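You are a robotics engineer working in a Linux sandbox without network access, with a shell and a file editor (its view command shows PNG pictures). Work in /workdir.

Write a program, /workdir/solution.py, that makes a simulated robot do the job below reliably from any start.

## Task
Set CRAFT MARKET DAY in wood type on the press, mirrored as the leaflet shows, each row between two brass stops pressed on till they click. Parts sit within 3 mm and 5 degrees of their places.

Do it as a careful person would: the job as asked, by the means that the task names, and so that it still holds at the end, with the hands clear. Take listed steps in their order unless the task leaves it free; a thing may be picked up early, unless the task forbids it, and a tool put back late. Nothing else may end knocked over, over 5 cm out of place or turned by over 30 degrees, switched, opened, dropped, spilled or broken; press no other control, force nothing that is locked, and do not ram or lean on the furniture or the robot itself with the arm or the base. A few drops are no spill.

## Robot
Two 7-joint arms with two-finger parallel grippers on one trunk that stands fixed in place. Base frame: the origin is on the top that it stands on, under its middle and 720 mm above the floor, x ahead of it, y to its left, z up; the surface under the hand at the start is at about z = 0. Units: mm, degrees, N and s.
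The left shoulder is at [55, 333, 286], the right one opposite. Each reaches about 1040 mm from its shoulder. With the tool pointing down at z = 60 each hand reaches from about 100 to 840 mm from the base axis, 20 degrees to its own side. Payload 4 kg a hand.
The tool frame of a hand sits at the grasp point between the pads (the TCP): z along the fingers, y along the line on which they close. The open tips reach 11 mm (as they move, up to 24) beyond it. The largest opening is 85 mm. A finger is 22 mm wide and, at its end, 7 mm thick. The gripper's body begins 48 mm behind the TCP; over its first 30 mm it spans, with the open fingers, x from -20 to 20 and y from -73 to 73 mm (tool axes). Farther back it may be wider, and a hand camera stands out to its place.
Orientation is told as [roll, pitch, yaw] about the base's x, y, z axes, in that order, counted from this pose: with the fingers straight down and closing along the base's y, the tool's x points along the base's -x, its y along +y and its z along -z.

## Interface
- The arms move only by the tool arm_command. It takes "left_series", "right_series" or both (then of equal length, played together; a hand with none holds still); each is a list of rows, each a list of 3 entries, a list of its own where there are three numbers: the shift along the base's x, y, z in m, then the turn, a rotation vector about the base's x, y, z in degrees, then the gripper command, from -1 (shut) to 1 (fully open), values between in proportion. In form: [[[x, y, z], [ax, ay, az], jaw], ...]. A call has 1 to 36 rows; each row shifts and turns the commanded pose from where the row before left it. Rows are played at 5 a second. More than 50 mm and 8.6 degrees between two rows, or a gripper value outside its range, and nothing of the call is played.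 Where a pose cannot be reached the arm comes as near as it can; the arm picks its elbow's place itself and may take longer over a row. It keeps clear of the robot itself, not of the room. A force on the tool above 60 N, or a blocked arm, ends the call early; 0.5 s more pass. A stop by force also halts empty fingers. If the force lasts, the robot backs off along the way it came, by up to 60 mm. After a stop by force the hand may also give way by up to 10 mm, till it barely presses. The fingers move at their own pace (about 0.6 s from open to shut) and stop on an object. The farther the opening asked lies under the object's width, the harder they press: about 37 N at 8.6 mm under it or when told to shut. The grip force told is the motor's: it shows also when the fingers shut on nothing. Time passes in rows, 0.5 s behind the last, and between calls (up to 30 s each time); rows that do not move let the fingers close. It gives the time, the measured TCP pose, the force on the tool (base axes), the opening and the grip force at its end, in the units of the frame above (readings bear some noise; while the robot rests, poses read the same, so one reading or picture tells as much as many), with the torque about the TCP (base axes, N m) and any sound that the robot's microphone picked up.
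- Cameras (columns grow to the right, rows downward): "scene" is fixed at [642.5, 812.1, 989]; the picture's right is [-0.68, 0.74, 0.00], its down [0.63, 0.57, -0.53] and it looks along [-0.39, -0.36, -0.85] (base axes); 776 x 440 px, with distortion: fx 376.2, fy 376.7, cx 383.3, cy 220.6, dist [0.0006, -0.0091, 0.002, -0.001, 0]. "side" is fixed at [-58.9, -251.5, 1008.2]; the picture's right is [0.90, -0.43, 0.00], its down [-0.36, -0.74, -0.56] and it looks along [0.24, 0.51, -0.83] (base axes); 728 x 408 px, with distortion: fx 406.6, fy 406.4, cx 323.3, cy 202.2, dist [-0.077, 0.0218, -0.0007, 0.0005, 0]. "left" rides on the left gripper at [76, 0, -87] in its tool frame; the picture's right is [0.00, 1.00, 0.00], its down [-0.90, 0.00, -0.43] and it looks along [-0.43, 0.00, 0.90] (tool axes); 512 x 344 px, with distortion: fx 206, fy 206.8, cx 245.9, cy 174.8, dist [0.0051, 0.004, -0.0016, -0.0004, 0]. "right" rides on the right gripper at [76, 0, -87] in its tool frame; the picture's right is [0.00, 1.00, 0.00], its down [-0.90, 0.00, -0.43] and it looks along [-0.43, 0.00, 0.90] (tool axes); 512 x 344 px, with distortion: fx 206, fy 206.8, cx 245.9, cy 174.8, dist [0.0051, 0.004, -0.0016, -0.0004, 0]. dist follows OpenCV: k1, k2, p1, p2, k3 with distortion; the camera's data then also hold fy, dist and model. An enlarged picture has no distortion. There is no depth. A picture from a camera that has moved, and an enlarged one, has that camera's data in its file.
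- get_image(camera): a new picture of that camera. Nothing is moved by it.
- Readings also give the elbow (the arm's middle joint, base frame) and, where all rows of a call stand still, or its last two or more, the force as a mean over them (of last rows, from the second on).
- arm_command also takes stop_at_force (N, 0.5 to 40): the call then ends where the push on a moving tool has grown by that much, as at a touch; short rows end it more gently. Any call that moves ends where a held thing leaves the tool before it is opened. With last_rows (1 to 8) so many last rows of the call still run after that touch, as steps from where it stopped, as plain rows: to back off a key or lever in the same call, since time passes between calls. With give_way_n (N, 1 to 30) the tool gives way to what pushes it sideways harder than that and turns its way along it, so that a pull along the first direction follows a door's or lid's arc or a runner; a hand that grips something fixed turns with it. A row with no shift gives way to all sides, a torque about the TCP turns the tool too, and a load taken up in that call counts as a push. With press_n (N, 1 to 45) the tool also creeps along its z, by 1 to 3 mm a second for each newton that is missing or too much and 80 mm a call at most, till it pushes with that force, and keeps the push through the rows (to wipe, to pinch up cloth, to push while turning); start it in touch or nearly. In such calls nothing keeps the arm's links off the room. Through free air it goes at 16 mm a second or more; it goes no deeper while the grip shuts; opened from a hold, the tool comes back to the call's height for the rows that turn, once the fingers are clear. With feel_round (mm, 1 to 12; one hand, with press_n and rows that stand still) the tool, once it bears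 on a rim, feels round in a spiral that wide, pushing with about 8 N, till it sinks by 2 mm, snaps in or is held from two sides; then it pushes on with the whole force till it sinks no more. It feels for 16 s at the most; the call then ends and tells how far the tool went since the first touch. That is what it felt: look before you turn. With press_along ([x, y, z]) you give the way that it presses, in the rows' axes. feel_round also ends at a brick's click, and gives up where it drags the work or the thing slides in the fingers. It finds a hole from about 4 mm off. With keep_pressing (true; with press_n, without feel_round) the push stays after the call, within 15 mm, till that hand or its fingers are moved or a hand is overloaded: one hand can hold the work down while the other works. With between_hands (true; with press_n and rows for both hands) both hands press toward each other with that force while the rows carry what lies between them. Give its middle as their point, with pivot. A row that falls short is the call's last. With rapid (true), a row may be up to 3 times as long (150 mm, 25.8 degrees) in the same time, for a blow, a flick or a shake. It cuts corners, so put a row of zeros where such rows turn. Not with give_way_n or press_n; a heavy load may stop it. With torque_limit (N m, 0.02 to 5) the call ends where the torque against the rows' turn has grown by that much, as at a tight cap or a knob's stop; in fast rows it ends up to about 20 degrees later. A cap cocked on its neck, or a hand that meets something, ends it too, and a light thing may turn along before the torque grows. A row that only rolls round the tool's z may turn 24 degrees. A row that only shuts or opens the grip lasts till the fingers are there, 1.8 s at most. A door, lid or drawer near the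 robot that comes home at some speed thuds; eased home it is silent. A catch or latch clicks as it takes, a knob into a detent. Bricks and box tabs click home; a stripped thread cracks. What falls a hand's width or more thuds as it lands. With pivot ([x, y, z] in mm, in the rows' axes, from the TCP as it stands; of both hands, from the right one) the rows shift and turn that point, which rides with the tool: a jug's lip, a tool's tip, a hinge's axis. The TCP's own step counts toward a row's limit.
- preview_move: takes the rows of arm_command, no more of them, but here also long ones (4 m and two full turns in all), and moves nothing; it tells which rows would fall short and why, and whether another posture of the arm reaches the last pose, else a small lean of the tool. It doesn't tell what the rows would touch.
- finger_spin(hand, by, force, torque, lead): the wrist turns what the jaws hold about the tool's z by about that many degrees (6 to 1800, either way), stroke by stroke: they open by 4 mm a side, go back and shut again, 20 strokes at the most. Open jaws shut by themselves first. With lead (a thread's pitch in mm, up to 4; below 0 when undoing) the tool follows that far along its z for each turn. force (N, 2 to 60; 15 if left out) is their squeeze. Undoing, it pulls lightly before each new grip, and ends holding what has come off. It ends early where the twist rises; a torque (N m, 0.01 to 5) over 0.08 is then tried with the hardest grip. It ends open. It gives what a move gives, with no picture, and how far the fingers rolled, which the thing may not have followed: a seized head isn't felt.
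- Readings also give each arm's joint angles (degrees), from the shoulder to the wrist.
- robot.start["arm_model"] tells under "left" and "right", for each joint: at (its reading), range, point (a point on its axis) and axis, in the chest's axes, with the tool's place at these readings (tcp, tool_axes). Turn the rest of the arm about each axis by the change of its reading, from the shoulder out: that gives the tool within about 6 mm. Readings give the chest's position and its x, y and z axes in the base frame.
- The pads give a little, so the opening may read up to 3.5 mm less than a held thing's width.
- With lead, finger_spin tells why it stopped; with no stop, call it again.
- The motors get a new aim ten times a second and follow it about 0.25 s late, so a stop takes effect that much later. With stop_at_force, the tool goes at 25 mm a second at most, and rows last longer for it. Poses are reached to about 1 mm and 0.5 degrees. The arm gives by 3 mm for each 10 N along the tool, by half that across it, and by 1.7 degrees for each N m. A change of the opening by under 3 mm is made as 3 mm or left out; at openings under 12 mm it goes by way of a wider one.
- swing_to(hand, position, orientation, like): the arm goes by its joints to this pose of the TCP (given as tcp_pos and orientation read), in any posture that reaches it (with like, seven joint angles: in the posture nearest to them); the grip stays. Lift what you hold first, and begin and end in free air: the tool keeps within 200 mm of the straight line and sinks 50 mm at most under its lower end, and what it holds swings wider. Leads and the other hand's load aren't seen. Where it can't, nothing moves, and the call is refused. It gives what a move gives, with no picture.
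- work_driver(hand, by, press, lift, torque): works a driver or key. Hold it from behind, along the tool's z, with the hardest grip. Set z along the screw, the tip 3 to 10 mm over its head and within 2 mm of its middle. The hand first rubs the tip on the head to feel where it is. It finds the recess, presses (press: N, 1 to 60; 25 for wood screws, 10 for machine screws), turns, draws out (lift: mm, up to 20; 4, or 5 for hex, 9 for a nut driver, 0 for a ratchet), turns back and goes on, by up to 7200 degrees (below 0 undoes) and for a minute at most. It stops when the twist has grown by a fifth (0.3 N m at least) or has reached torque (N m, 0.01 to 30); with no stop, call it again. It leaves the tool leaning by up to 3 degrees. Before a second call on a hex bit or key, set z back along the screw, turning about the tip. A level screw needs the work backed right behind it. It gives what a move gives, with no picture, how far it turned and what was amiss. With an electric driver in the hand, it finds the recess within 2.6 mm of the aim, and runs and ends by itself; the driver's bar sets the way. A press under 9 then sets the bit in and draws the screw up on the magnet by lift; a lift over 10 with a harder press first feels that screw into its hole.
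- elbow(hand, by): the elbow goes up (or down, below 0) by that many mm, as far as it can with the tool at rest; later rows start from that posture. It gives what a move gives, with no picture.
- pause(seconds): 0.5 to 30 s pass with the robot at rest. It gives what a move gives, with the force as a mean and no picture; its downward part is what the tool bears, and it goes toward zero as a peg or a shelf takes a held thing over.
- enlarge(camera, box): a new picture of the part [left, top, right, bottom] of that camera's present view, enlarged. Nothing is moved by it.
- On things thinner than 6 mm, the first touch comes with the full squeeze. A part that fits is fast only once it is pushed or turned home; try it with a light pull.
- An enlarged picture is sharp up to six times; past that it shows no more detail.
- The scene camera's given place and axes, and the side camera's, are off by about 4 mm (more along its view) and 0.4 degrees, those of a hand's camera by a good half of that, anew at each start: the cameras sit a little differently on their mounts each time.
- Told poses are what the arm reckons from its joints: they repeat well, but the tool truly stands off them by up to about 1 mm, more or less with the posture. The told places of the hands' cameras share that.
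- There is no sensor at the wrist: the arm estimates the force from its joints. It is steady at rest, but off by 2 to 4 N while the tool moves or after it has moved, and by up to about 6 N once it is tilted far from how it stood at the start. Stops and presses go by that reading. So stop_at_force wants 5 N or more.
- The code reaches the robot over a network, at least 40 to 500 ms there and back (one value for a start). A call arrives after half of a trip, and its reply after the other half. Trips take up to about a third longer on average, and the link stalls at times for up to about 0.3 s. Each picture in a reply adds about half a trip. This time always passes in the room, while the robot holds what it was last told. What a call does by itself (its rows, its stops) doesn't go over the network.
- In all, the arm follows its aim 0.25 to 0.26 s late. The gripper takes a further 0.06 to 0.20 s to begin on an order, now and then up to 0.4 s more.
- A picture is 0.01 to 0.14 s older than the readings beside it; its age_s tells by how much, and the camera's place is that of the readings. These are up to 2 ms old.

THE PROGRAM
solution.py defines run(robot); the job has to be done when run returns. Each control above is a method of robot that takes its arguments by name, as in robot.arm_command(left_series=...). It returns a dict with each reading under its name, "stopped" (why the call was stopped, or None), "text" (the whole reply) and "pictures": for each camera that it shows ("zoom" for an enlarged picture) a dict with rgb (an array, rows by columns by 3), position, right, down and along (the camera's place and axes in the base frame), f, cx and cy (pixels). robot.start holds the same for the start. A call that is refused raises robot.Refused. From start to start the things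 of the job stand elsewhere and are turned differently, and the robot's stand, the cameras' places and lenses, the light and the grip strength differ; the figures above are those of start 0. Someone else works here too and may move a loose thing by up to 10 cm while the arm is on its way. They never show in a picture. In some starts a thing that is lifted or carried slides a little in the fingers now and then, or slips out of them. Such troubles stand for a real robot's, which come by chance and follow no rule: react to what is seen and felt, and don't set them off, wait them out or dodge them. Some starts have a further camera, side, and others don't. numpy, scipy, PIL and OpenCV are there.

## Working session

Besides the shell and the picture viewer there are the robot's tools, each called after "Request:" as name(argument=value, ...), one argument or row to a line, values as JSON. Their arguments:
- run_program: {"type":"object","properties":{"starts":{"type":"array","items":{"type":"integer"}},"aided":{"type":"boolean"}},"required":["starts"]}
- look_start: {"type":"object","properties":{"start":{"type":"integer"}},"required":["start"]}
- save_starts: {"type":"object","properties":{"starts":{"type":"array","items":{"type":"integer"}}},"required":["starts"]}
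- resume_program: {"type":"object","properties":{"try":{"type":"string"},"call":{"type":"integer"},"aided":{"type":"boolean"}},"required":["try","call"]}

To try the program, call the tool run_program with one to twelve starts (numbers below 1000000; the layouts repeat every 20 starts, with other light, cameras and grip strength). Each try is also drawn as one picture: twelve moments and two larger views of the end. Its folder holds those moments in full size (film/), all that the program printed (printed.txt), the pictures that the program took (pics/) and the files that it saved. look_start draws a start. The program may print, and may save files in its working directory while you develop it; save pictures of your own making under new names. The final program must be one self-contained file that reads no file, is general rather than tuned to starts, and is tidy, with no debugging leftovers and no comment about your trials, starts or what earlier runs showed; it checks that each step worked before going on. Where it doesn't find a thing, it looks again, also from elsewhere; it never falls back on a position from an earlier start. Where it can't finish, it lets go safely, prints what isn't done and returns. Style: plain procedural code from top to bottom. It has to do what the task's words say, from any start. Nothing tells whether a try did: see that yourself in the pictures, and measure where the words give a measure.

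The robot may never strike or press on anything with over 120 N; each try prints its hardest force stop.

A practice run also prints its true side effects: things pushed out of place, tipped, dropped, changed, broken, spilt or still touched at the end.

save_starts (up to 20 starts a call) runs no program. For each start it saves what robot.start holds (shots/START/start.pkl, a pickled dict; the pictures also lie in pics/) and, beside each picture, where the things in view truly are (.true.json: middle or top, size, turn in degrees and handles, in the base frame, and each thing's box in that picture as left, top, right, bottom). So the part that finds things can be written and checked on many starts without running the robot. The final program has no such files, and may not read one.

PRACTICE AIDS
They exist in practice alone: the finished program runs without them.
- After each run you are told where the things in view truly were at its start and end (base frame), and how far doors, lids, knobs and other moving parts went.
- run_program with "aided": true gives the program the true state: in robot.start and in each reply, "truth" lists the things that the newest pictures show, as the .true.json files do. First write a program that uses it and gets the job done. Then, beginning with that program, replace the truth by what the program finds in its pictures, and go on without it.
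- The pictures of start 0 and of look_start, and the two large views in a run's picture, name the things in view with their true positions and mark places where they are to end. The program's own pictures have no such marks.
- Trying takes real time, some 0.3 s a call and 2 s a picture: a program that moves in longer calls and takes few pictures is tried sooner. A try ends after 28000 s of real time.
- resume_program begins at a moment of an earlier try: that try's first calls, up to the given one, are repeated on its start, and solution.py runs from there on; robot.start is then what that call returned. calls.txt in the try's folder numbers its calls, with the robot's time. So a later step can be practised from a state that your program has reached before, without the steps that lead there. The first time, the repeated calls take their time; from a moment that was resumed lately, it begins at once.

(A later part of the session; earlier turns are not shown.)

```bash
cd /workdir && cat src/s3_find.py src/s3b_any.py
```

```text
# ---------------------------------------------------------------- finding things

BENCH_XS, BENCH_YS = np.arange(-700, 701, 2.0), np.arange(-350, WALL + 20, 2.0)
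BENCH_GREEN = (75, 105, 75)
PATCH = np.arange(-37, 38, 2.0)


def plan_view(pic, pose, xs, ys):
    """The picture laid onto the plane of a pose, and where that plane is in sight."""
    x, y = np.meshgrid(xs, ys)
    pixels = project(pic, apply(pose, np.stack([x, y, 0 * x], axis=-1)))
    return sample(pic.rgb, pixels), visible(pic, pixels)


def greenness(rgb):
    """Near 1 on the bench's green top, near -1 on everything else."""
    return np.tanh(((rgb[..., 1] - np.maximum(rgb[..., 0], rgb[..., 2])) / (rgb[..., 1] + 10) - 0.06) * 25)


def shows_bench(pic, pixels):
    return visible(pic, pixels) & (greenness(sample(pic.rgb, pixels)) > 0)


def tones(rgb):
    """Brightness and two colour differences, less their local mean."""
    red, green, blue = cv2.split(np.log(np.float32(rgb) + 12))
    return cv2.merge([0.12 * (red + green + blue), green - (red + blue) / 2, 0.7 * (blue - red)])


def press_sketch():
    sketch = np.full((440, 440, 3), BENCH_GREEN, np.uint8)
    steel = (205, 200, 195)
    patches = [(-172, 172, -118, 200, (45, 60, 90)), (-150, 150, -113, 112, (90, 88, 88)),
               (-165, -151, -115, 140, steel), (151, 165, -115, 140, steel),
               (-40, 40, -111, -104, (190, 60, 60)), (-150, 150, 160, 200, (50, 48, 50))]
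    for x0, x1, y0, y1, colour in patches + [(-148, 148, int(y) - 4, int(y) + 4, steel) for _, y in ROWS]:
        sketch[220 + y0:220 + y1, 220 + x0:220 + x1] = colour
    return sketch


def find_press(pics):
    """The press's rough pose: where a sketch of it best matches the pictures, laid onto the bench."""
    xs, ys = np.arange(-300, 1050, 2.5), np.arange(-950, 950, 2.5)
    size, plan = (len(xs) // 2, len(ys) // 2), 0
    for pic in pics:
        rgb, seen = plan_view(pic, shift(z=BAR_TOP), xs, ys)
        tone = cv2.resize(tones(rgb), size, interpolation=cv2.INTER_AREA)
        seen = cv2.resize(np.float32(seen), size)[..., None]
        mean = cv2.GaussianBlur(tone * seen, (0, 0), 8) / (cv2.GaussianBlur(seen, (0, 0), 8)[..., None] + 1e-3)
        plan = plan + np.clip(tone - mean, -0.3, 0.3) * seen
    sketch, matches = press_sketch(), []
    for yaw in range(0, 360, 3):
        turning = cv2.getRotationMatrix2D((220, 220), -yaw, 1)
        turned = cv2.warpAffine(sketch, turning, (440, 440), borderValue=BENCH_GREEN)
        tone = cv2.resize(tones(turned), (88, 88), interpolation=cv2.INTER_AREA)
        tone -= cv2.GaussianBlur(tone, (0, 0), 8)
        _, score, _, (i, j) = cv2.minMaxLoc(cv2.matchTemplate(plan, tone, cv2.TM_CCORR))
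        matches.append((score / (tone * tone).sum(), yaw, xs[2 * i] + 219, ys[2 * j] + 219))
    _, yaw, x, y = max(matches)
    return shift(x, y) @ turn(z=yaw)


def find_leaflet(pics, press):
    """The pose of the middle of the leaflet's foot."""
    greens = [np.float32(greenness(pic.rgb)) * pic.free for pic in pics]
    best = np.array([0.0, 210.0, 0.0])
    for spans, steps, edge in (((720, 132, 24), (16, 12, 4), 14), ((24, 15, 4), (4, 3, 1), 7)):
        foot = np.linspace(-210 + edge, 210 - edge, 11)
        board = np.vstack([grid(foot, (0,), (edge,)), grid(foot[[0, -1]], (0,), (50, 100)),
                           grid(foot[::5], (0,), (150, 280))])
        points = np.vstack([apply(turn(x=-LEAFLET_LEAN), board), grid(foot, (-edge,), (0,)),
                            grid((-210 - edge, 210 + edge), (-edge, 0, edge), (0,))])
        wanted = np.r_[-np.ones(len(board)), np.ones(len(points) - len(board))]
        tries = best + grid(*(np.arange(-span, span + 1, step) for span, step in zip(spans, steps)))
        cos, sin = np.cos(np.radians(tries[:, 2:])), np.sin(np.radians(tries[:, 2:]))
        x, y, z = points.T
        moved = [tries[:, :1] + cos * x - sin * y, tries[:, 1:2] + sin * x + cos * y, z + 0 * cos]
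        spots = apply(press, np.stack(moved, axis=-1))
        votes = np.array([sample(green, project(pic, spots), cv2.BORDER_CONSTANT) for pic, green in zip(pics, greens)])
        # One sight of the bench behind a point outweighs sights of things that stand before it.
        green = np.where(votes > 0, 3 * votes, votes).sum(0) / (np.where(votes > 0, 3, 1) * abs(votes)).sum(0).clip(0.5)
        best = tries[np.argmax(green @ wanted)]
    return press @ shift(*best[:2]) @ turn(z=best[2])


@functools.lru_cache(maxsize=None)
def letter_patterns():
    """For each letter at each yaw: its label, its wood as a pattern, the pattern's extent, and its block."""
    def filled(outlines, yaw):
        canvas = np.zeros((8 * len(PATCH),) * 2, np.uint8)
        turned = [np.array(outline) @ turn(z=yaw)[:2, :2].T for outline in outlines]
        cv2.fillPoly(canvas, [np.int32(np.round(4 * (outline + 38) - 0.5)) for outline in turned], 255)
        return cv2.resize(canvas, (len(PATCH),) * 2, interpolation=cv2.INTER_AREA).ravel() / np.float32(255)

    labels, patterns, extents, blocks = list(itertools.product(GLYPHS, range(0, 360, 6))), [], [], []
    square = np.array([(1, 1), (-1, 1), (-1, -1), (1, -1)])
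    for kind, yaw in labels:
        block, extent = (filled([square * (WIDTH[kind] / 2 + rim, LENGTH / 2 + rim)], yaw) for rim in (0, 2))
        wood = block - filled(GLYPHS[kind], yaw)
        pattern = extent * (wood - wood @ extent / extent.sum())
        patterns.append(pattern / math.sqrt(pattern @ wood))
        extents.append(extent)
        blocks.append(block / block.sum())
    return labels, np.array(patterns).T, np.array(extents).T, np.array(blocks).T


def match_letter(pic, spot, reach=18):
    """The letter that lies face up near a spot (a level pose on what bears it), or None."""
    labels, patterns, extents, blocks = letter_patterns()
    cells = np.arange(PATCH[0] - reach, PATCH[-1] + reach + 1, 2.0)
    fine = np.repeat(cells, 2) + np.tile((-0.5, 0.5), len(cells))
    rgb, seen = plan_view(pic, spot @ shift(z=TYPE_HEIGHT - 1), fine, fine)
    rgb = cv2.resize(rgb * seen[..., None], (len(cells),) * 2, interpolation=cv2.INTER_AREA)
    # In strong light the wood turns white, so a very bright pixel counts as warm too.
    warmth = np.clip((rgb[..., 0] - np.minimum(rgb[..., 1], 230)) / 8, 0, 1)
    yellow, warm = (np.lib.stride_tricks.sliding_window_view(image, (len(PATCH),) * 2).reshape(-1, len(PATCH) ** 2)
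                    for image in (-rgb @ CONTRASTS[NOT_YELLOW], warmth))
    variation = yellow ** 2 @ extents - (yellow @ extents) ** 2 / extents.sum(0)
    scores = (yellow @ patterns) / np.sqrt(np.maximum(variation, 0) + 2000) + warm @ blocks - 1
    found = []
    for column in np.argsort(-scores.max(0))[:12]:
        (kind, yaw), index = labels[column], scores[:, column].argmax()
        is_new = all(kind != other.kind or abs(wrap(yaw - other.yaw)) > 30 for other in found)
        if is_new and scores[index, column] > 0.3:
            row, col = divmod(index, reach + 1)
            pose = spot @ shift(2 * col - reach, 2 * row - reach) @ turn(z=yaw)
            pose, share = fit([pic], pose, part_edges(kind), (3, 3, 1, 0.3, 0.3, 4), [(0, 3, 1), (1, 3, 1), (5, 4, 2)])
            found.append(Record(kind=kind, yaw=yaw, pose=pose, share=share, score=scores[index, column] + share))
    best = max(found, key=lambda part: part.score, default=None)
    return best if best and best.share > 0.7 and best.score > 1.2 else None


def end_for_end(pose):
    return pose @ middle_of(STOP) @ turn(y=180) @ inv(middle_of(STOP))


def turned_like(pose, earlier):
    """Of the poses in which a stop has the same outline, the one nearest to an earlier pose."""
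    pose = pose if pose[:3, 2] @ earlier[:3, 2] > 0 else end_for_end(pose)
    return pose @ turn(z=yaw_of(inv(pose) @ earlier))


def right_way_round(pics, pose):
    """A stop's pose, turned end for end if the pictures show its hole at the other end."""
    middle, votes = pose @ middle_of(STOP), 0.0
    for pic in pics:
        eye = apply(inv(middle), pic.pose[:3, 3])
        facing = eye[2] / norm(eye)
        rings = [ring(radius, STOP_HEIGHT * (facing > 0), 24) for radius in np.arange(2, 8.1, 0.5)]
        pixels = project(pic, apply(pose, rings))
        if abs(facing) > 0.35 and visible(pic, pixels).mean() > 0.9:
            colour = sample(pic.rgb, pixels)
            change = norm(colour[2:] - colour[:-2], axis=2) / (norm(colour[2:] + colour[:-2], axis=2) / 2 + 40)
            rim = np.percentile(change[:6].max(0), 35) - np.percentile(change[7:].max(0), 35)
            votes += facing * np.clip(rim - 0.08, -0.06, 0.12)
    return end_for_end(pose) if votes > 0 else pose


def sheen(pic, pose):
    """How well a picture bears out that a stop in this pose shines where it faces upward, and only there."""
    points, normals, _ = skin_of(STOP)
    points, normals = apply(pose, points), normals @ pose[:3, :3].T
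    pixels = project(pic, points)[None]
    area = np.maximum(((pic.pose[:3, 3] - points) * normals).sum(1), 0) * visible(pic, pixels)[0]
    upward = np.tanh(10 * normals[:, 2] / norm(normals, axis=1) - 2)
    shining = np.tanh((sample(pic.rgb, pixels)[0] @ (1, -0.75, 0) - 32) / 12)
    return area @ (upward * shining) / (area.sum() + 1)


def match_stop(pic, spot):
    """The stop that stands or lies on the bench near a spot, or None."""
    fits = [fit_level([pic], STOP, spot, 10, 0.01)]
    if fits[0][1] > 0.25:
        lying = resting(STOP, turn(y=90))
        fits += [fit_level([pic], STOP, spot @ turn(z=yaw) @ lying, 12, 15) for yaw in range(0, 180, 30)]
    scores = [sharpness([pic], STOP, pose) + 0.3 * sheen(pic, pose) for pose, _ in fits]
    pose, share = fits[np.argmax(scores)]
    # From afar it is hard to tell that a stop lies on its side.
    if share < 0.6 or max(scores) < 0.68 or (lean_of(pose) > 45 and norm((pic.pose - pose)[:3, 3]) > 240):
        return None
    return Record(kind=STOP, pose=pose, share=share)


def share_in_sight(pic, part):
    outline = silhouette(pic, part.pose, body_of(part.kind), WARM)
    points = np.linspace(outline[:, :3], outline[:, 3:6], 4, endpoint=False)
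    return visible(pic, project(pic, apply(part.pose, points))).mean()


def lumps(pic, bench, known):
    """Spots where something lies on the bench beside the known blocks, each with its half width, the widest first."""
    rgb, seen = plan_view(cover(pic, known, 1), bench @ shift(z=15), BENCH_XS, BENCH_YS)
    something = cv2.morphologyEx(np.uint8(seen & (greenness(rgb) < 0)), cv2.MORPH_CLOSE, np.ones((2, 2)))
    depth = 2 * cv2.GaussianBlur(cv2.distanceTransform(something, cv2.DIST_L2, 5), (0, 0), 1.5)
    rows, cols = np.nonzero((depth == cv2.dilate(depth, np.ones((13, 13)))) & (depth > 4) & (depth < 36))
    cells = sorted(zip(rows, cols), key=lambda cell: -depth[cell])
    return [(bench @ shift(BENCH_XS[col], BENCH_YS[row]), depth[row, col]) for row, col in cells]


def find_parts(pic, bench, known):
    """The stops and the face-up letters that lie on the bench beside the known blocks."""
    parts, tried = [], []
    # Parts that touch make one lump; the second round finds what is left of it.
    for _ in range(2):
        for spot, size in lumps(pic, bench, known + blocks_of(parts)):
            round_it = sample(pic.rgb, project(pic, apply(spot, ring(55, 10)))[None])
            if np.mean(greenness(round_it) > 0) < 0.2 or any(apart(spot, other) < 4 for other in tried):
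                continue
            if any(distance(part_solid(part), spot[:3, 3]) < 6 for part in parts):
                continue
            tried.append(spot)
            part = match_stop(pic, spot) if size < 13 else None
            part = part or (match_letter(pic, spot) if size > 8 else None)
            if part and share_in_sight(pic, part) > 0.8 and all(apart(part.pose, other.pose) > 18 for other in parts):
                parts.append(part)
    return parts


# ---------------------------------------------------------------- finding a part that lies anyhow

@functools.lru_cache(maxsize=None)
def skin_of(kind):
    """Points all over a part, their normals times their area, and their tone: 1 if light, -1 if dark."""
    if kind == STOP:
        wall = np.vstack([ring(10, z, 18) for z in (1.75, 5.25, 8.75, 12.25)])
        disc = np.vstack([ring(radius, 0, count) for radius, count in ((1.7, 4), (5, 12), (8.3, 20))])
        points = np.vstack([wall, disc, disc + (0, 0, STOP_HEIGHT)])
        normals = np.vstack([1.22 * wall * (1, 1, 0), 0 * disc + (0, 0, -8.7), 0 * disc + (0, 0, 8.7)])
        return points, normals, np.where(norm(points, axis=1) < 3, -1.0, 1.0)
    size = np.array([WIDTH[kind], LENGTH, TYPE_HEIGHT - 1])
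    counts = np.round(size / 3.7).astype(int)
    points, normals = [], []
    for axis, side in itertools.product(range(3), (-1, 1)):
        axes = [(np.arange(n) + 0.5) / n - 0.5 if k != axis else (side / 2,) for k, n in enumerate(counts)]
        points.append(apply(middle_of(kind), grid(*axes) * size))
        area = size.prod() / size[axis] / len(points[-1])
        normals.append(np.tile(side * area * np.eye(3)[axis], (len(points[-1]), 1)))
    points, normals = np.vstack(points), np.vstack(normals)
    within = [[cv2.pointPolygonTest(np.float32(outline), (x, y), False) > 0 for outline in GLYPHS[kind]]
              for x, y, _ in points]
    inked = (normals[:, 2] > 0) & (np.sum(within, axis=1) == 1)
    return points, normals, np.where(inked, -1.0, 1.0)


def colour_votes(pic, known):
    """For each pixel: whether it shows some part beside the known blocks, and whether that is light or dark."""
    red, green, blue = cv2.split(cv2.GaussianBlur(pic.rgb, (0, 0), 1.2))
    light = (red + green + blue) / 3 + 15
    redness, yellowness = (red - green) / light, ((red + green) / 2 - blue) / light
    warm = np.tanh(20 * np.minimum(redness + yellowness - 0.18, 0.65 - redness)) * pic.free
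    tone = np.tanh(12 * (yellowness - redness - 0.06)) * np.maximum(warm, 0)
    overexposed = (np.minimum(red, green) > 228) & (pic.free > 0)
    warm[overexposed] = tone[overexposed] = np.where(np.minimum(red, green) > blue + 14, 1, 0.25)[overexposed]
    return cv2.merge([np.where(cover(pic, known, 1).free, warm, np.minimum(warm, 0)), tone])


def likeness(views, kind, poses):
    """For each pose: the area over which the views (picture and votes) look like the part, less where they don't."""
    points, normals, tones_wanted = skin_of(kind)
    total = 0
    for pic, votes in views:
        local = inv(pic.pose) @ poses
        axes = local[:, :3, :3].transpose(0, 2, 1)
        places = points @ axes + local[:, None, :3, 3]
        depth = np.maximum(places[..., 2], 1)
        area = np.maximum(-(places * (normals @ axes)).sum(-1), 0) / depth ** 3 * np.median(local[:, 2, 3]) ** 2
        found = sample(votes, places[..., :2] / depth[..., None] * pic.focal + pic.centre, cv2.BORDER_CONSTANT)
        total = total + (area * (found[..., 0] + 0.6 * tones_wanted * found[..., 1])).sum(1)
    sunk = np.maximum(-(points @ poses[:, 2, :3].T + poses[:, 2, 3]).min(0), 0)
    return total / len(views) - 30 * sunk


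def likeliest(views, kind, poses, spread):
    """Improves guesses of a part's pose by trial, dropping the poorer ones; gives the best."""
    chance, middle = np.random.default_rng(0), middle_of(kind)
    for scale in 0.78 ** np.arange(9):
        count = max(700 // len(poses), 10)
        changes = chance.normal(size=(len(poses), count, 6)) * spread * scale
        changes[:, 0] = 0
        turns = Rotation.from_rotvec(changes[..., 3:].reshape(-1, 3), degrees=True)
        moves = np.tile(np.eye(4), (len(poses), count, 1, 1))
        moves[..., :3, :3] = turns.as_matrix().reshape(-1, count, 3, 3)
        moves[..., :3, 3] = changes[..., :3]
        tries = (poses @ middle)[:, None] @ moves @ inv(middle)
        scores = likeness(views, kind, tries.reshape(-1, 4, 4)).reshape(-1, count)
        order = np.argsort(-scores.max(1))[:max(len(poses) * 3 // 5, 2)]
        poses = tries[order, scores.argmax(1)[order]]
    return poses[0]


def odd_spots(pic, bench, known, off_bench):
    """Places where something the size and colour of a part lies beside the known blocks."""
    x, y = np.meshgrid(BENCH_XS, BENCH_YS)
    places = apply(bench, np.stack([x, y, 0 * x + 22], axis=-1))
    # White may be wood in strong light, but on the press it is mostly steel.
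    warm = colour_votes(pic, known)[..., 0] > np.where(cover(pic, off_bench).free, 0.2, 0.3)
    plan = sample(np.float32(warm), project(pic, places), cv2.BORDER_CONSTANT)
    round_it = (25 * cv2.blur(plan, (75, 75)) - 9 * cv2.blur(plan, (45, 45))) / 16
    score = 0.7 * cv2.GaussianBlur(plan, (0, 0), 3) + 0.5 * cv2.GaussianBlur(plan, (0, 0), 7) - 3 * round_it
    peaks = (score == cv2.dilate(score, np.ones((31, 31)))) & (score > 0.35) & (y > BENCH_YS[0] + 10)
    return list(places[peaks & (norm(places - pic.pose[:3, 3], axis=-1) < 450)])


def laid_flat(kind, pose):
    """The nearest pose in which a part rests on the bench with one of its faces."""
    middle = pose @ middle_of(kind)
    ups = np.vstack([np.eye(3), -np.eye(3)]) if kind != STOP else np.array([(0, 0, 1), (0, 0, -1), (*pose[2, :2], 0)])
    up = pose[:3, :3] @ ups[np.argmax(ups @ pose[2, :3])]
    levelled = np.eye(4)
    levelled[:3, :3] = Rotation.align_vectors([(0, 0, 1)], [up])[0].as_matrix() @ pose[:3, :3]
    return shift(*middle[:2, 3]) @ resting(kind, levelled)


def match_anyhow(pics, known, things, kinds, spot):
    """The part of one of these kinds that lies near a spot on any of its sides, or None."""
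    views = [(pic, colour_votes(pic, known)) for pic in pics]
    places = grid(spot[0] + np.arange(-40, 41, 3), spot[1] + np.arange(-40, 41, 3), np.arange(8, 60, 3))

    def fitted(kind, pose, flat=False):
        for _ in range(3):
            pose, share = (fit_level(pics, kind, pose, 1, 5) if flat
                           else fit(pics, pose, stray_edges(kind), (3, 3, 3, 6, 6, 6)))
        sunk = -min(distance(thing, apply(pose, skin_of(kind)[0])).min() for thing in things)
        score = sharpness(pics, kind, pose) + 0.02 * flat - 0.03 * max(sunk - 4, 0)
        return Record(kind=kind, pose=pose, share=share, range=np.inf, sunk=sunk, score=score)

    parts = []
    for kind in sorted(set(kinds)):
        warmth = 0
        for pic, votes in views:
            size = (6 if kind == STOP else 13) * pic.focal[0] / norm(spot - pic.pose[:3, 3])
            warmth = warmth + sample(cv2.GaussianBlur(votes[..., 0], (0, 0), size), project(pic, places)[None])[0]
        for side in SIDES[:2] if kind == STOP else SIDES:
            guesses = [shift(*places[warmth.argmax()]) @ turn(z=yaw) @ turn(*side) @ inv(middle_of(kind))
                       for yaw in range(0, 360, 15)]
            parts.append(fitted(kind, likeliest(views, kind, np.array(guesses), (3, 3, 3, 7, 7, 7))))
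    likes = np.array([likeness(views, part.kind, part.pose[None])[0] for part in parts])
    best = parts[np.argmax([part.score for part in parts] + 0.3 * likes / max(100, *likes))]
    # The colours hardly tell which way round a block lies; its groove and its glyph do.
    kind, middle = best.kind, shift(z=SHOULDER / 2)
    poses = [best.pose @ middle @ turn(*flip) @ inv(middle) for flip in 180 * np.eye(3) if kind != STOP] + [best.pose]
    parts = [fitted(kind, pose) for pose in poses]
    parts += [fitted(kind, laid_flat(kind, pose), True) for pose in poses if lowest(kind, pose) < 6]
    best = max(parts, key=lambda part: part.score)
    if kind == STOP:
        best.pose = right_way_round(pics, best.pose)
    return best if best.share > 0.5 and best.sunk < 7 else None
```

```bash
cd /workdir && cat src/s4_plan.py src/s5_move.py
```

```text
# ---------------------------------------------------------------- keeping clear

ROOMY = 10.0


def solid(pose, xs, ys, zs, radius=0.0):
    """A box whose upright edges are padded by a radius."""
    spans = np.array([xs, ys, zs], float)
    return Record(into=inv(pose @ shift(*spans.mean(1))), half=(spans[:, 1] - spans[:, 0]) / 2, radius=radius)


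def rod(a, b, radius, beyond=0.0):
    along = np.subtract(b, a)
    axis = np.cross((0, 0, 1), along)
    angle = math.degrees(math.atan2(norm(axis), along[2]))
    pose = shift(*a) @ turn(*(axis * angle / (norm(axis) + 1e-9)))
    return solid(pose, (0, 0), (0, 0), (-beyond, norm(along) + beyond), radius)


def part_solid(part):
    if part.kind == STOP:
        return solid(part.pose, (0, 0), (0, 0), (0, STOP_HEIGHT), 10)
    half = WIDTH[part.kind] / 2
    return solid(part.pose, (-half, half), (-LENGTH / 2, LENGTH / 2), (0, TYPE_HEIGHT))


def walls(job):
    return [solid(job.press, (-2000, 2000), (WALL, 900), (0, 2000)),
            solid(job.press, (-2000, -958), (-2000, WALL), (0, 2000))]


def tall_fixtures(job):
    """The roller with its frame, the leaflet, the wall with its shelf, and the robot's fixed parts."""
    press, base = job.press, np.eye(4)
    things = [rod(*apply(press, [(-150, 172, 66), (150, 172, 66)]), 24),
              solid(press, (-167, 167), (163, 181), (66, 144)),
              solid(press, (-800, 800), (305, 500), (772, 1100)),
              solid(press, (380, 1000), (300, 500), (0, 75)),
              solid(base, (0, 0), (0, 0), (0, 47), 53),
              solid(base, (0, 0), (0, 0), (0, 100), 38),
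              solid(base, (-83, 70), (-21, 21), (92, 109), 6),
              solid(base, (-83, -83), (0, 0), (92, 120), 35),
              rod((0, 0, 107), (-225, 0, 900), 27)] + walls(job)
    for side in (-1, 1):
        things.append(solid(press @ shift(159 * side), (-11, 11), (140, 205), (0, 99)))
        things.append(solid(press @ shift(540 * side), (-15, 15), (420, 500), (650, 780)))
    for x, y, _ in job.shoulder.values():
        things += [solid(base, (x, x), (y, y), (0, 345), 56), solid(base, (x - 66, x), (y - 32, y + 32), (0, 150))]
    return things + [solid(job.leaflet @ turn(x=-LEAFLET_LEAN), (-225, 225), (-8, 20), (-10, 310)),
                     solid(job.leaflet, (-225, 225), (65, 200), (0, 150))]


def fixtures(job):
    """The bench, then the press's bed with its rails, feet, bars and pins, then the tall fixtures."""
    press = job.press
    things = [solid(np.eye(4), (-3000, 3000), (-3000, 3000), (-500, 0)),
              solid(press, (-172, 172), (-118, 215), (0, BED))]
    for side in (-1, 1):
        things.append(solid(press @ shift(160 * side), (-11, 11), (-118, 215), (0, 31)))
        things += [solid(press @ shift(181 * side, y), (-12, 12), (-13, 13), (0, 14)) for y in (-98, 170)]
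    things += [solid(press, (-148, 148), (y - 4, y + 4), (0, BAR_TOP)) for _, y in ROWS]
    things += [solid(press, (x, x), (y, y), (0, PIN_TOP), 3) for x, y in PINS]
    return things + tall_fixtures(job)


def arm_solids(job, hand, tool):
    arm = posture(job, hand, tool[None])
    joints = [job.shoulder[hand], arm.elbow[0], arm.wrist[0], tool[:3, 3]]
    return [rod(a, b, radius, 45) for a, b, radius in zip(joints, joints[1:], (70, 70, 95))]


def obstacles(job, hand, without=None, parked=False):
    """All that this hand has to keep clear of; the other arm is where it stands now, or parked."""
    other = other_hand(hand)
    tool = job.home[other] if parked else tool_now(job, other)
    parts = [part for part in job.loose + job.placed if part is not without]
    return fixtures(job) + arm_solids(job, other, tool) + [part_solid(part) for part in parts]


def distance(thing, points):
    x, y, z = np.moveaxis(abs(apply(thing.into, points)) - thing.half, -1, 0)
    flat = np.hypot(np.maximum(x, 0), np.maximum(y, 0)) + np.minimum(np.maximum(x, y), 0) - thing.radius
    return np.hypot(np.maximum(flat, 0), np.maximum(z, 0)) + np.minimum(np.maximum(flat, z), 0)


def posture(job, hand, tools):
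    """How the arm stands for each tool pose with its elbow up, and how far that is from its limits."""
    shoulder = job.shoulder[hand]
    wrist = tools[:, :3, 3] - HAND_LENGTH * tools[:, :3, 2]
    x, y, z = (wrist - shoulder).T
    span, bearing = np.sqrt(x * x + y * y + z * z), np.arctan2(y, x)
    rise = np.arctan2(z, np.hypot(x, y)) + np.arccos(
        np.clip((UPPER_ARM ** 2 + span ** 2 - FOREARM ** 2) / (2 * UPPER_ARM * span), -1, 1))
    elbow = shoulder + UPPER_ARM * np.c_[np.cos(rise) * np.cos(bearing), np.cos(rise) * np.sin(bearing), np.sin(rise)]
    forearm = (wrist - elbow) / norm(wrist - elbow, axis=1, keepdims=True)
    across = np.c_[np.sin(bearing), -np.cos(bearing), 0 * bearing]
    m = np.stack([np.cross(across, forearm), across, forearm], axis=1) @ tools[:, :3, :3]
    twist = np.degrees(np.arctan2(m[:, 1, 0] - m[:, 0, 1], m[:, 0, 0] + m[:, 1, 1]))
    bend = np.degrees(np.arccos(np.clip(m[:, 2, 2], -1, 1)))
    roll = np.degrees(np.arctan2(-m[:, 1, 2], -m[:, 0, 2]))
    # A hand that comes into line with the forearm lets the wrist flip over.
    droop = np.degrees(np.arctan2(-m[:, 0, 2], m[:, 2, 2]))
    stretch = np.min([span - SHORTEST, LONGEST - span, 4 * (114 - bend), 4 * (droop - 11),
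                      4 * (86 - np.degrees(rise)), 4 * (168 - abs(np.degrees(bearing)))], axis=0)
    return Record(wrist=wrist, elbow=elbow, bearing=np.degrees(bearing), twist=twist, stretch=stretch,
                  winding=np.minimum(178 - abs(twist), 205 - abs(twist - roll)))


def clearance(job, hand, tools, shape, things):
    """For each tool pose the least gap between the hand or its arm and the things, up to ROOMY."""
    gap = np.full(len(tools), ROOMY)
    for group in shape:
        middle = (group[:, :3].min(0) + group[:, :3].max(0)) / 2
        size = (norm(group[:, :3] - middle, axis=1) + group[:, 3]).max()
        middles = tools[:, :3, :3] @ middle + tools[:, :3, 3]
        for thing in things:
            near = np.flatnonzero((distance(thing, middles) - size < gap) & (gap > -6))
            if len(near):
                points = group[:, :3] @ tools[near, :3, :3].transpose(0, 2, 1) + tools[near, None, :3, 3]
                gap[near] = np.minimum(gap[near], (distance(thing, points) - group[:, 3]).min(1))
    arm = posture(job, hand, tools)
    links = np.concatenate([np.linspace(arm.wrist, arm.elbow, 6), np.linspace(arm.elbow, job.shoulder[hand], 7)[1:4]])
    for thing in things:
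        if thing.half[2] > 35:
            gap = np.minimum(gap, distance(thing, links).min(0) - 52)
    # The true elbow swings sideways as the hand turns.
    return np.min([gap] + [distance(wall, arm.elbow) - 166 for wall in walls(job)], axis=0)


def strain(job, hand, stages, shape, things):
    """How awkward each tool pose is over the stages of a move; infinite where it won't do."""
    cost = np.zeros(len(stages[0]))
    for tools in stages:
        arm = posture(job, hand, tools)
        here = 2 * np.maximum(1 - arm.stretch / 45, 0) ** 2 + 2 * np.maximum(1 - arm.winding / 45, 0) ** 2
        cost = np.maximum(cost, np.where((arm.stretch > 4) & (arm.winding > 2), here, np.inf))
    gap = np.full(len(cost), ROOMY)
    for tools in stages:
        left = np.flatnonzero(np.isfinite(cost) & (gap > 1))
        gap[left] = np.minimum(gap[left], clearance(job, hand, tools[left], shape, things))
    return np.where(gap > 1, cost + 4 * np.maximum(1 - gap / 5, 0) ** 2, np.inf)


# ---------------------------------------------------------------- ways for a hand

EFFORT = np.array([1, 1, 1.5, 1.5, 1.5, 1.5])


def tools_from(coords):
    """Tool poses from rows of x, y, z, yaw, tilt and roll."""
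    coords = np.reshape(coords, (-1, 6))
    tools = np.tile(np.eye(4), (len(coords), 1, 1))
    tools[:, :3, :3] = Rotation.from_euler("ZYX", coords[:, 3:], degrees=True).as_matrix()
    tools[:, :3, 3] = coords[:, :3]
    return tools @ DOWN


def coords_of(tool):
    return np.r_[tool[:3, 3], Rotation.from_matrix((tool @ DOWN)[:3, :3]).as_euler("ZYX", degrees=True)]


def headings(tools):
    return np.degrees(np.arctan2(-tools[..., 0, 1], tools[..., 1, 1]))


def coords_along(waypoints, length, angle):
    """Coordinates along a way, in steps of at most this length and angle."""
    coords = [waypoints[:1]]
    for a, b in zip(waypoints, waypoints[1:]):
        turning = math.hypot(abs(b[3] - a[3]) + abs(b[5] - a[5]), b[4] - a[4])
        count = math.ceil(max(norm(b[:3] - a[:3]) / length, turning / angle, 1e-6))
        coords.append(np.linspace(a, b, count + 1)[1:])
    return np.vstack(coords)


def steps_along(waypoints, length, angle):
    return tools_from(coords_along(waypoints, length, angle))


def detours(a, b, climb):
    """The straight way between two rows of coordinates and ways over random waypoints, the shortest first."""
    chance, ways = np.random.default_rng(1), [np.array([a, b])]
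    for count in (1, 2) * 240:
        vias = a + (b - a) * np.sort(chance.uniform(0, 1, (count, 3)), axis=0)[:, [0, 0, 0, 1, 2, 2]]
        vias[:, 4:] *= np.clip(chance.uniform(-0.3, 1.7), 0, 1)
        vias += chance.uniform(0.1, 1) * chance.normal(size=(count, 6)) * (150, 150, 0, 35, 15 * (climb > 50), 0)
        vias[:, 2] += climb * chance.uniform(0, 1) ** 2
        ways.append(np.vstack([a, vias, b]))
    return sorted(ways, key=lambda way: norm(np.diff(way, axis=0) * EFFORT, axis=1).sum())


def round_shoulder(job, hand, radii, bearings):
    """The x and the y of places at these distances and bearings from an arm's base."""
    angles = np.radians(bearings)
    return job.shoulder[hand][:2, None] + radii * np.array([np.cos(angles), np.sin(angles)])


def lattice(job, hand, top, shape, things):
    """The coordinates of upright tool poses all round the arm's base that are free and no higher than top."""
    radii, heights = (230, 245, 260, 295, 340, 400, 470, 540), [z for z in (95, 120, 160, 220, 290) if z <= top]
    bearing, radius, z, twist = grid(range(-160, 161, 10), radii, heights, range(-165, 166, 22)).T
    x, y = round_shoulder(job, hand, radius, bearing)
    nodes = np.c_[x, y, z, bearing + 180 - twist, 0 * z, 0 * z]
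    nodes = nodes[posture(job, hand, tools_from(nodes)).stretch > 14]
    return nodes[clearance(job, hand, tools_from(nodes), shape, things) >= ROOMY]


def lattice_ways(nodes, is_clear):
    """Yields clear ways from the first node to the second over the others."""
    tree = cKDTree(nodes * EFFORT)
    links = tree.sparse_distance_matrix(tree, 95, output_type="coo_matrix").tolil()
    for end in (0, 1):
        lengths, near = tree.query(tree.data[end], min(150, len(nodes)))
        links[end, near] = links[near, end] = lengths ** 2 / 60
    links, passable = links.tocsr(), functools.cache(lambda i, j: is_clear(nodes[[i, j]]))
    for _ in range(120):
        lengths, onward = dijkstra(links, indices=1, return_predecessors=True)
        if np.isinf(lengths[0]):
            return
        path = [0]
        while path[-1] != 1:
            path.append(onward[path[-1]])
        blocked = [link for link in zip(path, path[1:]) if not passable(*link)]
        for i, j in blocked or zip(path, path[1:]):
            links[j, i] = np.inf
        if not blocked:
            kept = [0]
            while kept[-1] != 1:
                kept.append(next(j for j in path[::-1] if passable(kept[-1], j)))
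            yield nodes[kept]


def routes(job, hand, start, goal, shape, things, climb, wound):
    """Yields clear ways from one tool pose to another as waypoints, the simple ones first."""
    ends = np.array([start, goal])
    a, b, arm = coords_of(start), coords_of(goal), posture(job, hand, ends)
    twist = wound + wrap(arm.twist[0] - wound)
    # Yaws are counted so that they tell how far the wrist is wound.
    for coords, yaw in zip((a, b), arm.bearing + 180 - (twist, arm.twist[1])):
        coords[3] = yaw + wrap(coords[3] - yaw)
    end_gaps = clearance(job, hand, ends, shape, things) - 0.5

    def is_clear(way):
        coords = coords_along(way, 14, 4)
        tools = tools_from(coords)
        along = posture(job, hand, tools)
        twists = along.bearing + 180 - coords[:, 3]
        twists += wrap(along.twist - twists)
        if along.stretch.min() < min(arm.stretch.min() - 1, 12) or abs(twists).max() > max(178, abs(twist) + 2):
            return False
        if along.winding.min() < min(arm.winding.min() - 8, 0) and abs(twist) < 170:
            return False
        needed = np.minimum(np.min(end_gaps + norm((coords[:, None] - (a, b)) * EFFORT, axis=2) / 12, axis=1), 8)
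        return all((clearance(job, hand, tools[part], shape, things) >= needed[part]).all()
                   for part in (slice(len(tools) // 2 % 5, None, 5), slice(None)))

    yield from itertools.islice(filter(is_clear, detours(a, b, climb)), 0, 24, 6)
    nodes = lattice(job, hand, max(a[2], b[2], 90) + 35 + climb, shape, things)
    yield from itertools.islice(lattice_ways(np.vstack([a, b, nodes]), is_clear), 3)


def home_of(job, hand):
    """A place where the arm waits, high up and away from the press."""
    radius, z, bearing = np.array([(radius, z, bearing) for radius, z in ((330, 170), (360, 230), (430, 310))
                                   for bearing in range(-140, 141, 10)]).T
    x, y = round_shoulder(job, hand, radius, bearing)
    tools = tools_from(np.c_[x, y, z, bearing + 180, 0 * z, 0 * z])
    cost = strain(job, hand, [tools], padded_hand(25), fixtures(job))
    outward = np.sign(job.shoulder[hand][1]) * (y - job.shoulder[hand][1])
    from_press = norm(tools[:, :2, 3] - job.press[:2, 3], axis=1)
    return tools[np.argmin(100 * cost - np.minimum(outward, 160) - np.minimum(from_press, 380) - 0.3 * x)]


def sight_gap(job, target, eyes):
    """How narrowly the lines of sight from these eyes to a place miss the tall fixtures."""
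    rays = np.linspace(target, eyes, 32)[4:]
    return np.min([distance(thing, rays) for thing in tall_fixtures(job)], axis=(0, 1))


def viewpoints(job, hand, target, distance_off, best_slant):
    """Tool poses from which the hand's camera sees the target ahead of the fingers, and their strain."""
    tools = tools_from([(0, 0, 0, yaw, tilt, 0) for yaw in range(0, 360, 15) for tilt in (0, 10, 20, 30, 40, 50)])
    aim = CAMERA @ turn(x=10) @ shift(z=distance_off)
    tools[:, :3, 3] = target - (tools @ aim)[:, :3, 3]
    slant = np.degrees(np.arccos(np.clip(-(tools @ aim)[:, 2, 2], -1, 1)))
    things = obstacles(job, hand, parked=True)
    gaps = sight_gap(job, target, (tools @ CAMERA)[:, :3, 3])
    poorness = ((slant - best_slant) / 30) ** 2 + np.where(gaps > 0, 3 * np.maximum(1 - gaps / 30, 0), np.inf)
    return tools, strain(job, hand, [tools], padded_hand(15), things) + poorness


def other_hand(hand):
    return HANDS[1 - HANDS.index(hand)]


def tool_now(job, hand):
    turned = np.eye(4)
    turned[:3, :3] = Rotation.from_euler("xyz", job.now[hand + "_orientation"], degrees=True).as_matrix()
    return shift(*job.now[hand + "_tcp_pos"]) @ turned @ DOWN


# ---------------------------------------------------------------- moving and looking

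def rows_through(job, hand, tools):
    jaw = float(np.clip(job.opening[hand] / 42.5 - 1, -1, 1))
    return [[((b[:3, 3] - a[:3, 3]) / 1000).tolist(), six_of(b @ inv(a))[3:].tolist(), jaw]
            for a, b in zip(tools, tools[1:])]


def can_follow(job, hand, waypoints):
    """Asks the robot whether its arm gets through these waypoints."""
    reply = job.robot.preview_move(**{hand + "_series": rows_through(job, hand, steps_along(waypoints, 400, 60))})
    return "fall short" not in reply["text"]


def play(job, hand, rows, **options):
    """Plays rows till they end or something stops them; tells whether they ran to their end."""
    for first in range(0, len(rows), 36):
        job.now = job.robot.arm_command(**{hand + "_series": rows[first:first + 36]}, **options)
        job.clicks += "snap" in job.now["text"]
        if job.now["stopped"]:
            if "left the tool" in job.now["text"]:
                # The opening tells whether the hand is empty only once the fingers have come to rest.
                job.now = job.robot.pause(seconds=1)
            return False
    return True


def offset(job, hand, tool):
    """How far the hand is from a tool pose, with a degree counted as a millimetre."""
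    return norm(six_of(inv(tool) @ tool_now(job, hand)))


def straight_to(job, hand, goal):
    a, b = coords_of(tool_now(job, hand)), coords_of(goal)
    b[3] = a[3] + wrap(b[3] - a[3])
    return np.array([a, b])


def move(job, hand, goal, step=30.0, **options):
    """A straight move to a tool pose nearby."""
    return play(job, hand, rows_through(job, hand, steps_along(straight_to(job, hand, goal), step, 8)), **options)


def set_opening(job, hand, opening):
    job.opening[hand] = opening
    play(job, hand, rows_through(job, hand, [np.eye(4)] * 2))


def opening_now(job, hand):
    return float(job.now[hand + "_gripper_width"])


def twist_now(job, hand):
    angles = job.now[hand + "_joint angles"]
    return (angles[4] + angles[6]) * job.twist_sign[hand]


def is_flipped(job, hand):
    """Whether the upper arm or the wrist has turned over, which leaves them too little room to move."""
    angles = job.now[hand + "_joint angles"]
    return max(abs(angles[2]), abs(angles[4])) > 115


def raise_elbow(job, hand, allowed):
    """The elbow wanders off as the hand turns, while the ways are planned with it upright."""
    upright = posture(job, hand, tool_now(job, hand)[None])
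    sunk = upright.elbow[0, 2] - job.now[hand + "_elbow"][2]
    # A wrist that is wound to near its limit needs the elbow a little to the side.
    rise = sunk + 30 if upright.winding[0] > 25 else sunk - 25
    if norm(upright.elbow[0] - job.now[hand + "_elbow"]) > allowed and rise > 15:
        job.now = job.robot.elbow(hand=hand, by=float(min(rise, 400)))


def follow(job, hand, way):
    """Goes along a way, in short stages where the elbow has little room; False if it does not arrive."""
    tools = steps_along(way, 25 if job.held else 45, 8)
    room = min(distance(thing, posture(job, hand, tools).elbow).min() for thing in walls(job)) - 63
    stage = 4 if room < 150 or is_flipped(job, hand) else 8 if room < 250 else 10
    for first in range(0, len(tools) - 1, stage):
        stretch = tools[first:first + stage + 1]
        if not play(job, hand, rows_through(job, hand, stretch)) or offset(job, hand, stretch[-1]) > 8:
            return False
        raise_elbow(job, hand, min(room / 3, 110))
    return True


def travel(job, hand, goal, shape=None, things=None, climb=250.0):
    """Takes the hand to a tool pose by a clear way; False if there is none."""
    shape = shape or hand_shape(round(max(opening_now(job, hand), job.opening[hand])))
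    things = things or obstacles(job, hand)
    for way in routes(job, hand, tool_now(job, hand), goal, shape, things, climb, twist_now(job, hand)):
        if can_follow(job, hand, way):
            return follow(job, hand, way)
    return False


def look(job, hand, target=None, zoom=1.0):
    """A picture from a hand's camera, enlarged round the target, with the fingers marked as in the way."""
    lens = job.lens[hand]
    size = np.array(lens.rgb.shape[1::-1], float)
    lens.pose = tool_now(job, hand) @ CAMERA
    middle = size / 2 if target is None else project(lens, target)
    middle = np.clip(middle, size / zoom / 2, size - size / zoom / 2)
    box = np.round(np.r_[middle - size / zoom / 2, middle + size / zoom / 2]).astype(int)
    shot = job.robot.enlarge(camera=hand, box=box.tolist())["pictures"]["zoom"]
    pic = picture_from(shot, job.mount[hand], job.balance[hand])
    pic.tool = pic.told @ inv(CAMERA)
    # Moves are commanded in the arm's own reckoning, which differs a little from the camera's.
    pic.to_arm = tool_now(job, hand) @ inv(pic.tool)
    return cover(pic, [apply(pic.tool, block) for block in gripper_blocks(opening_now(job, hand))])
```

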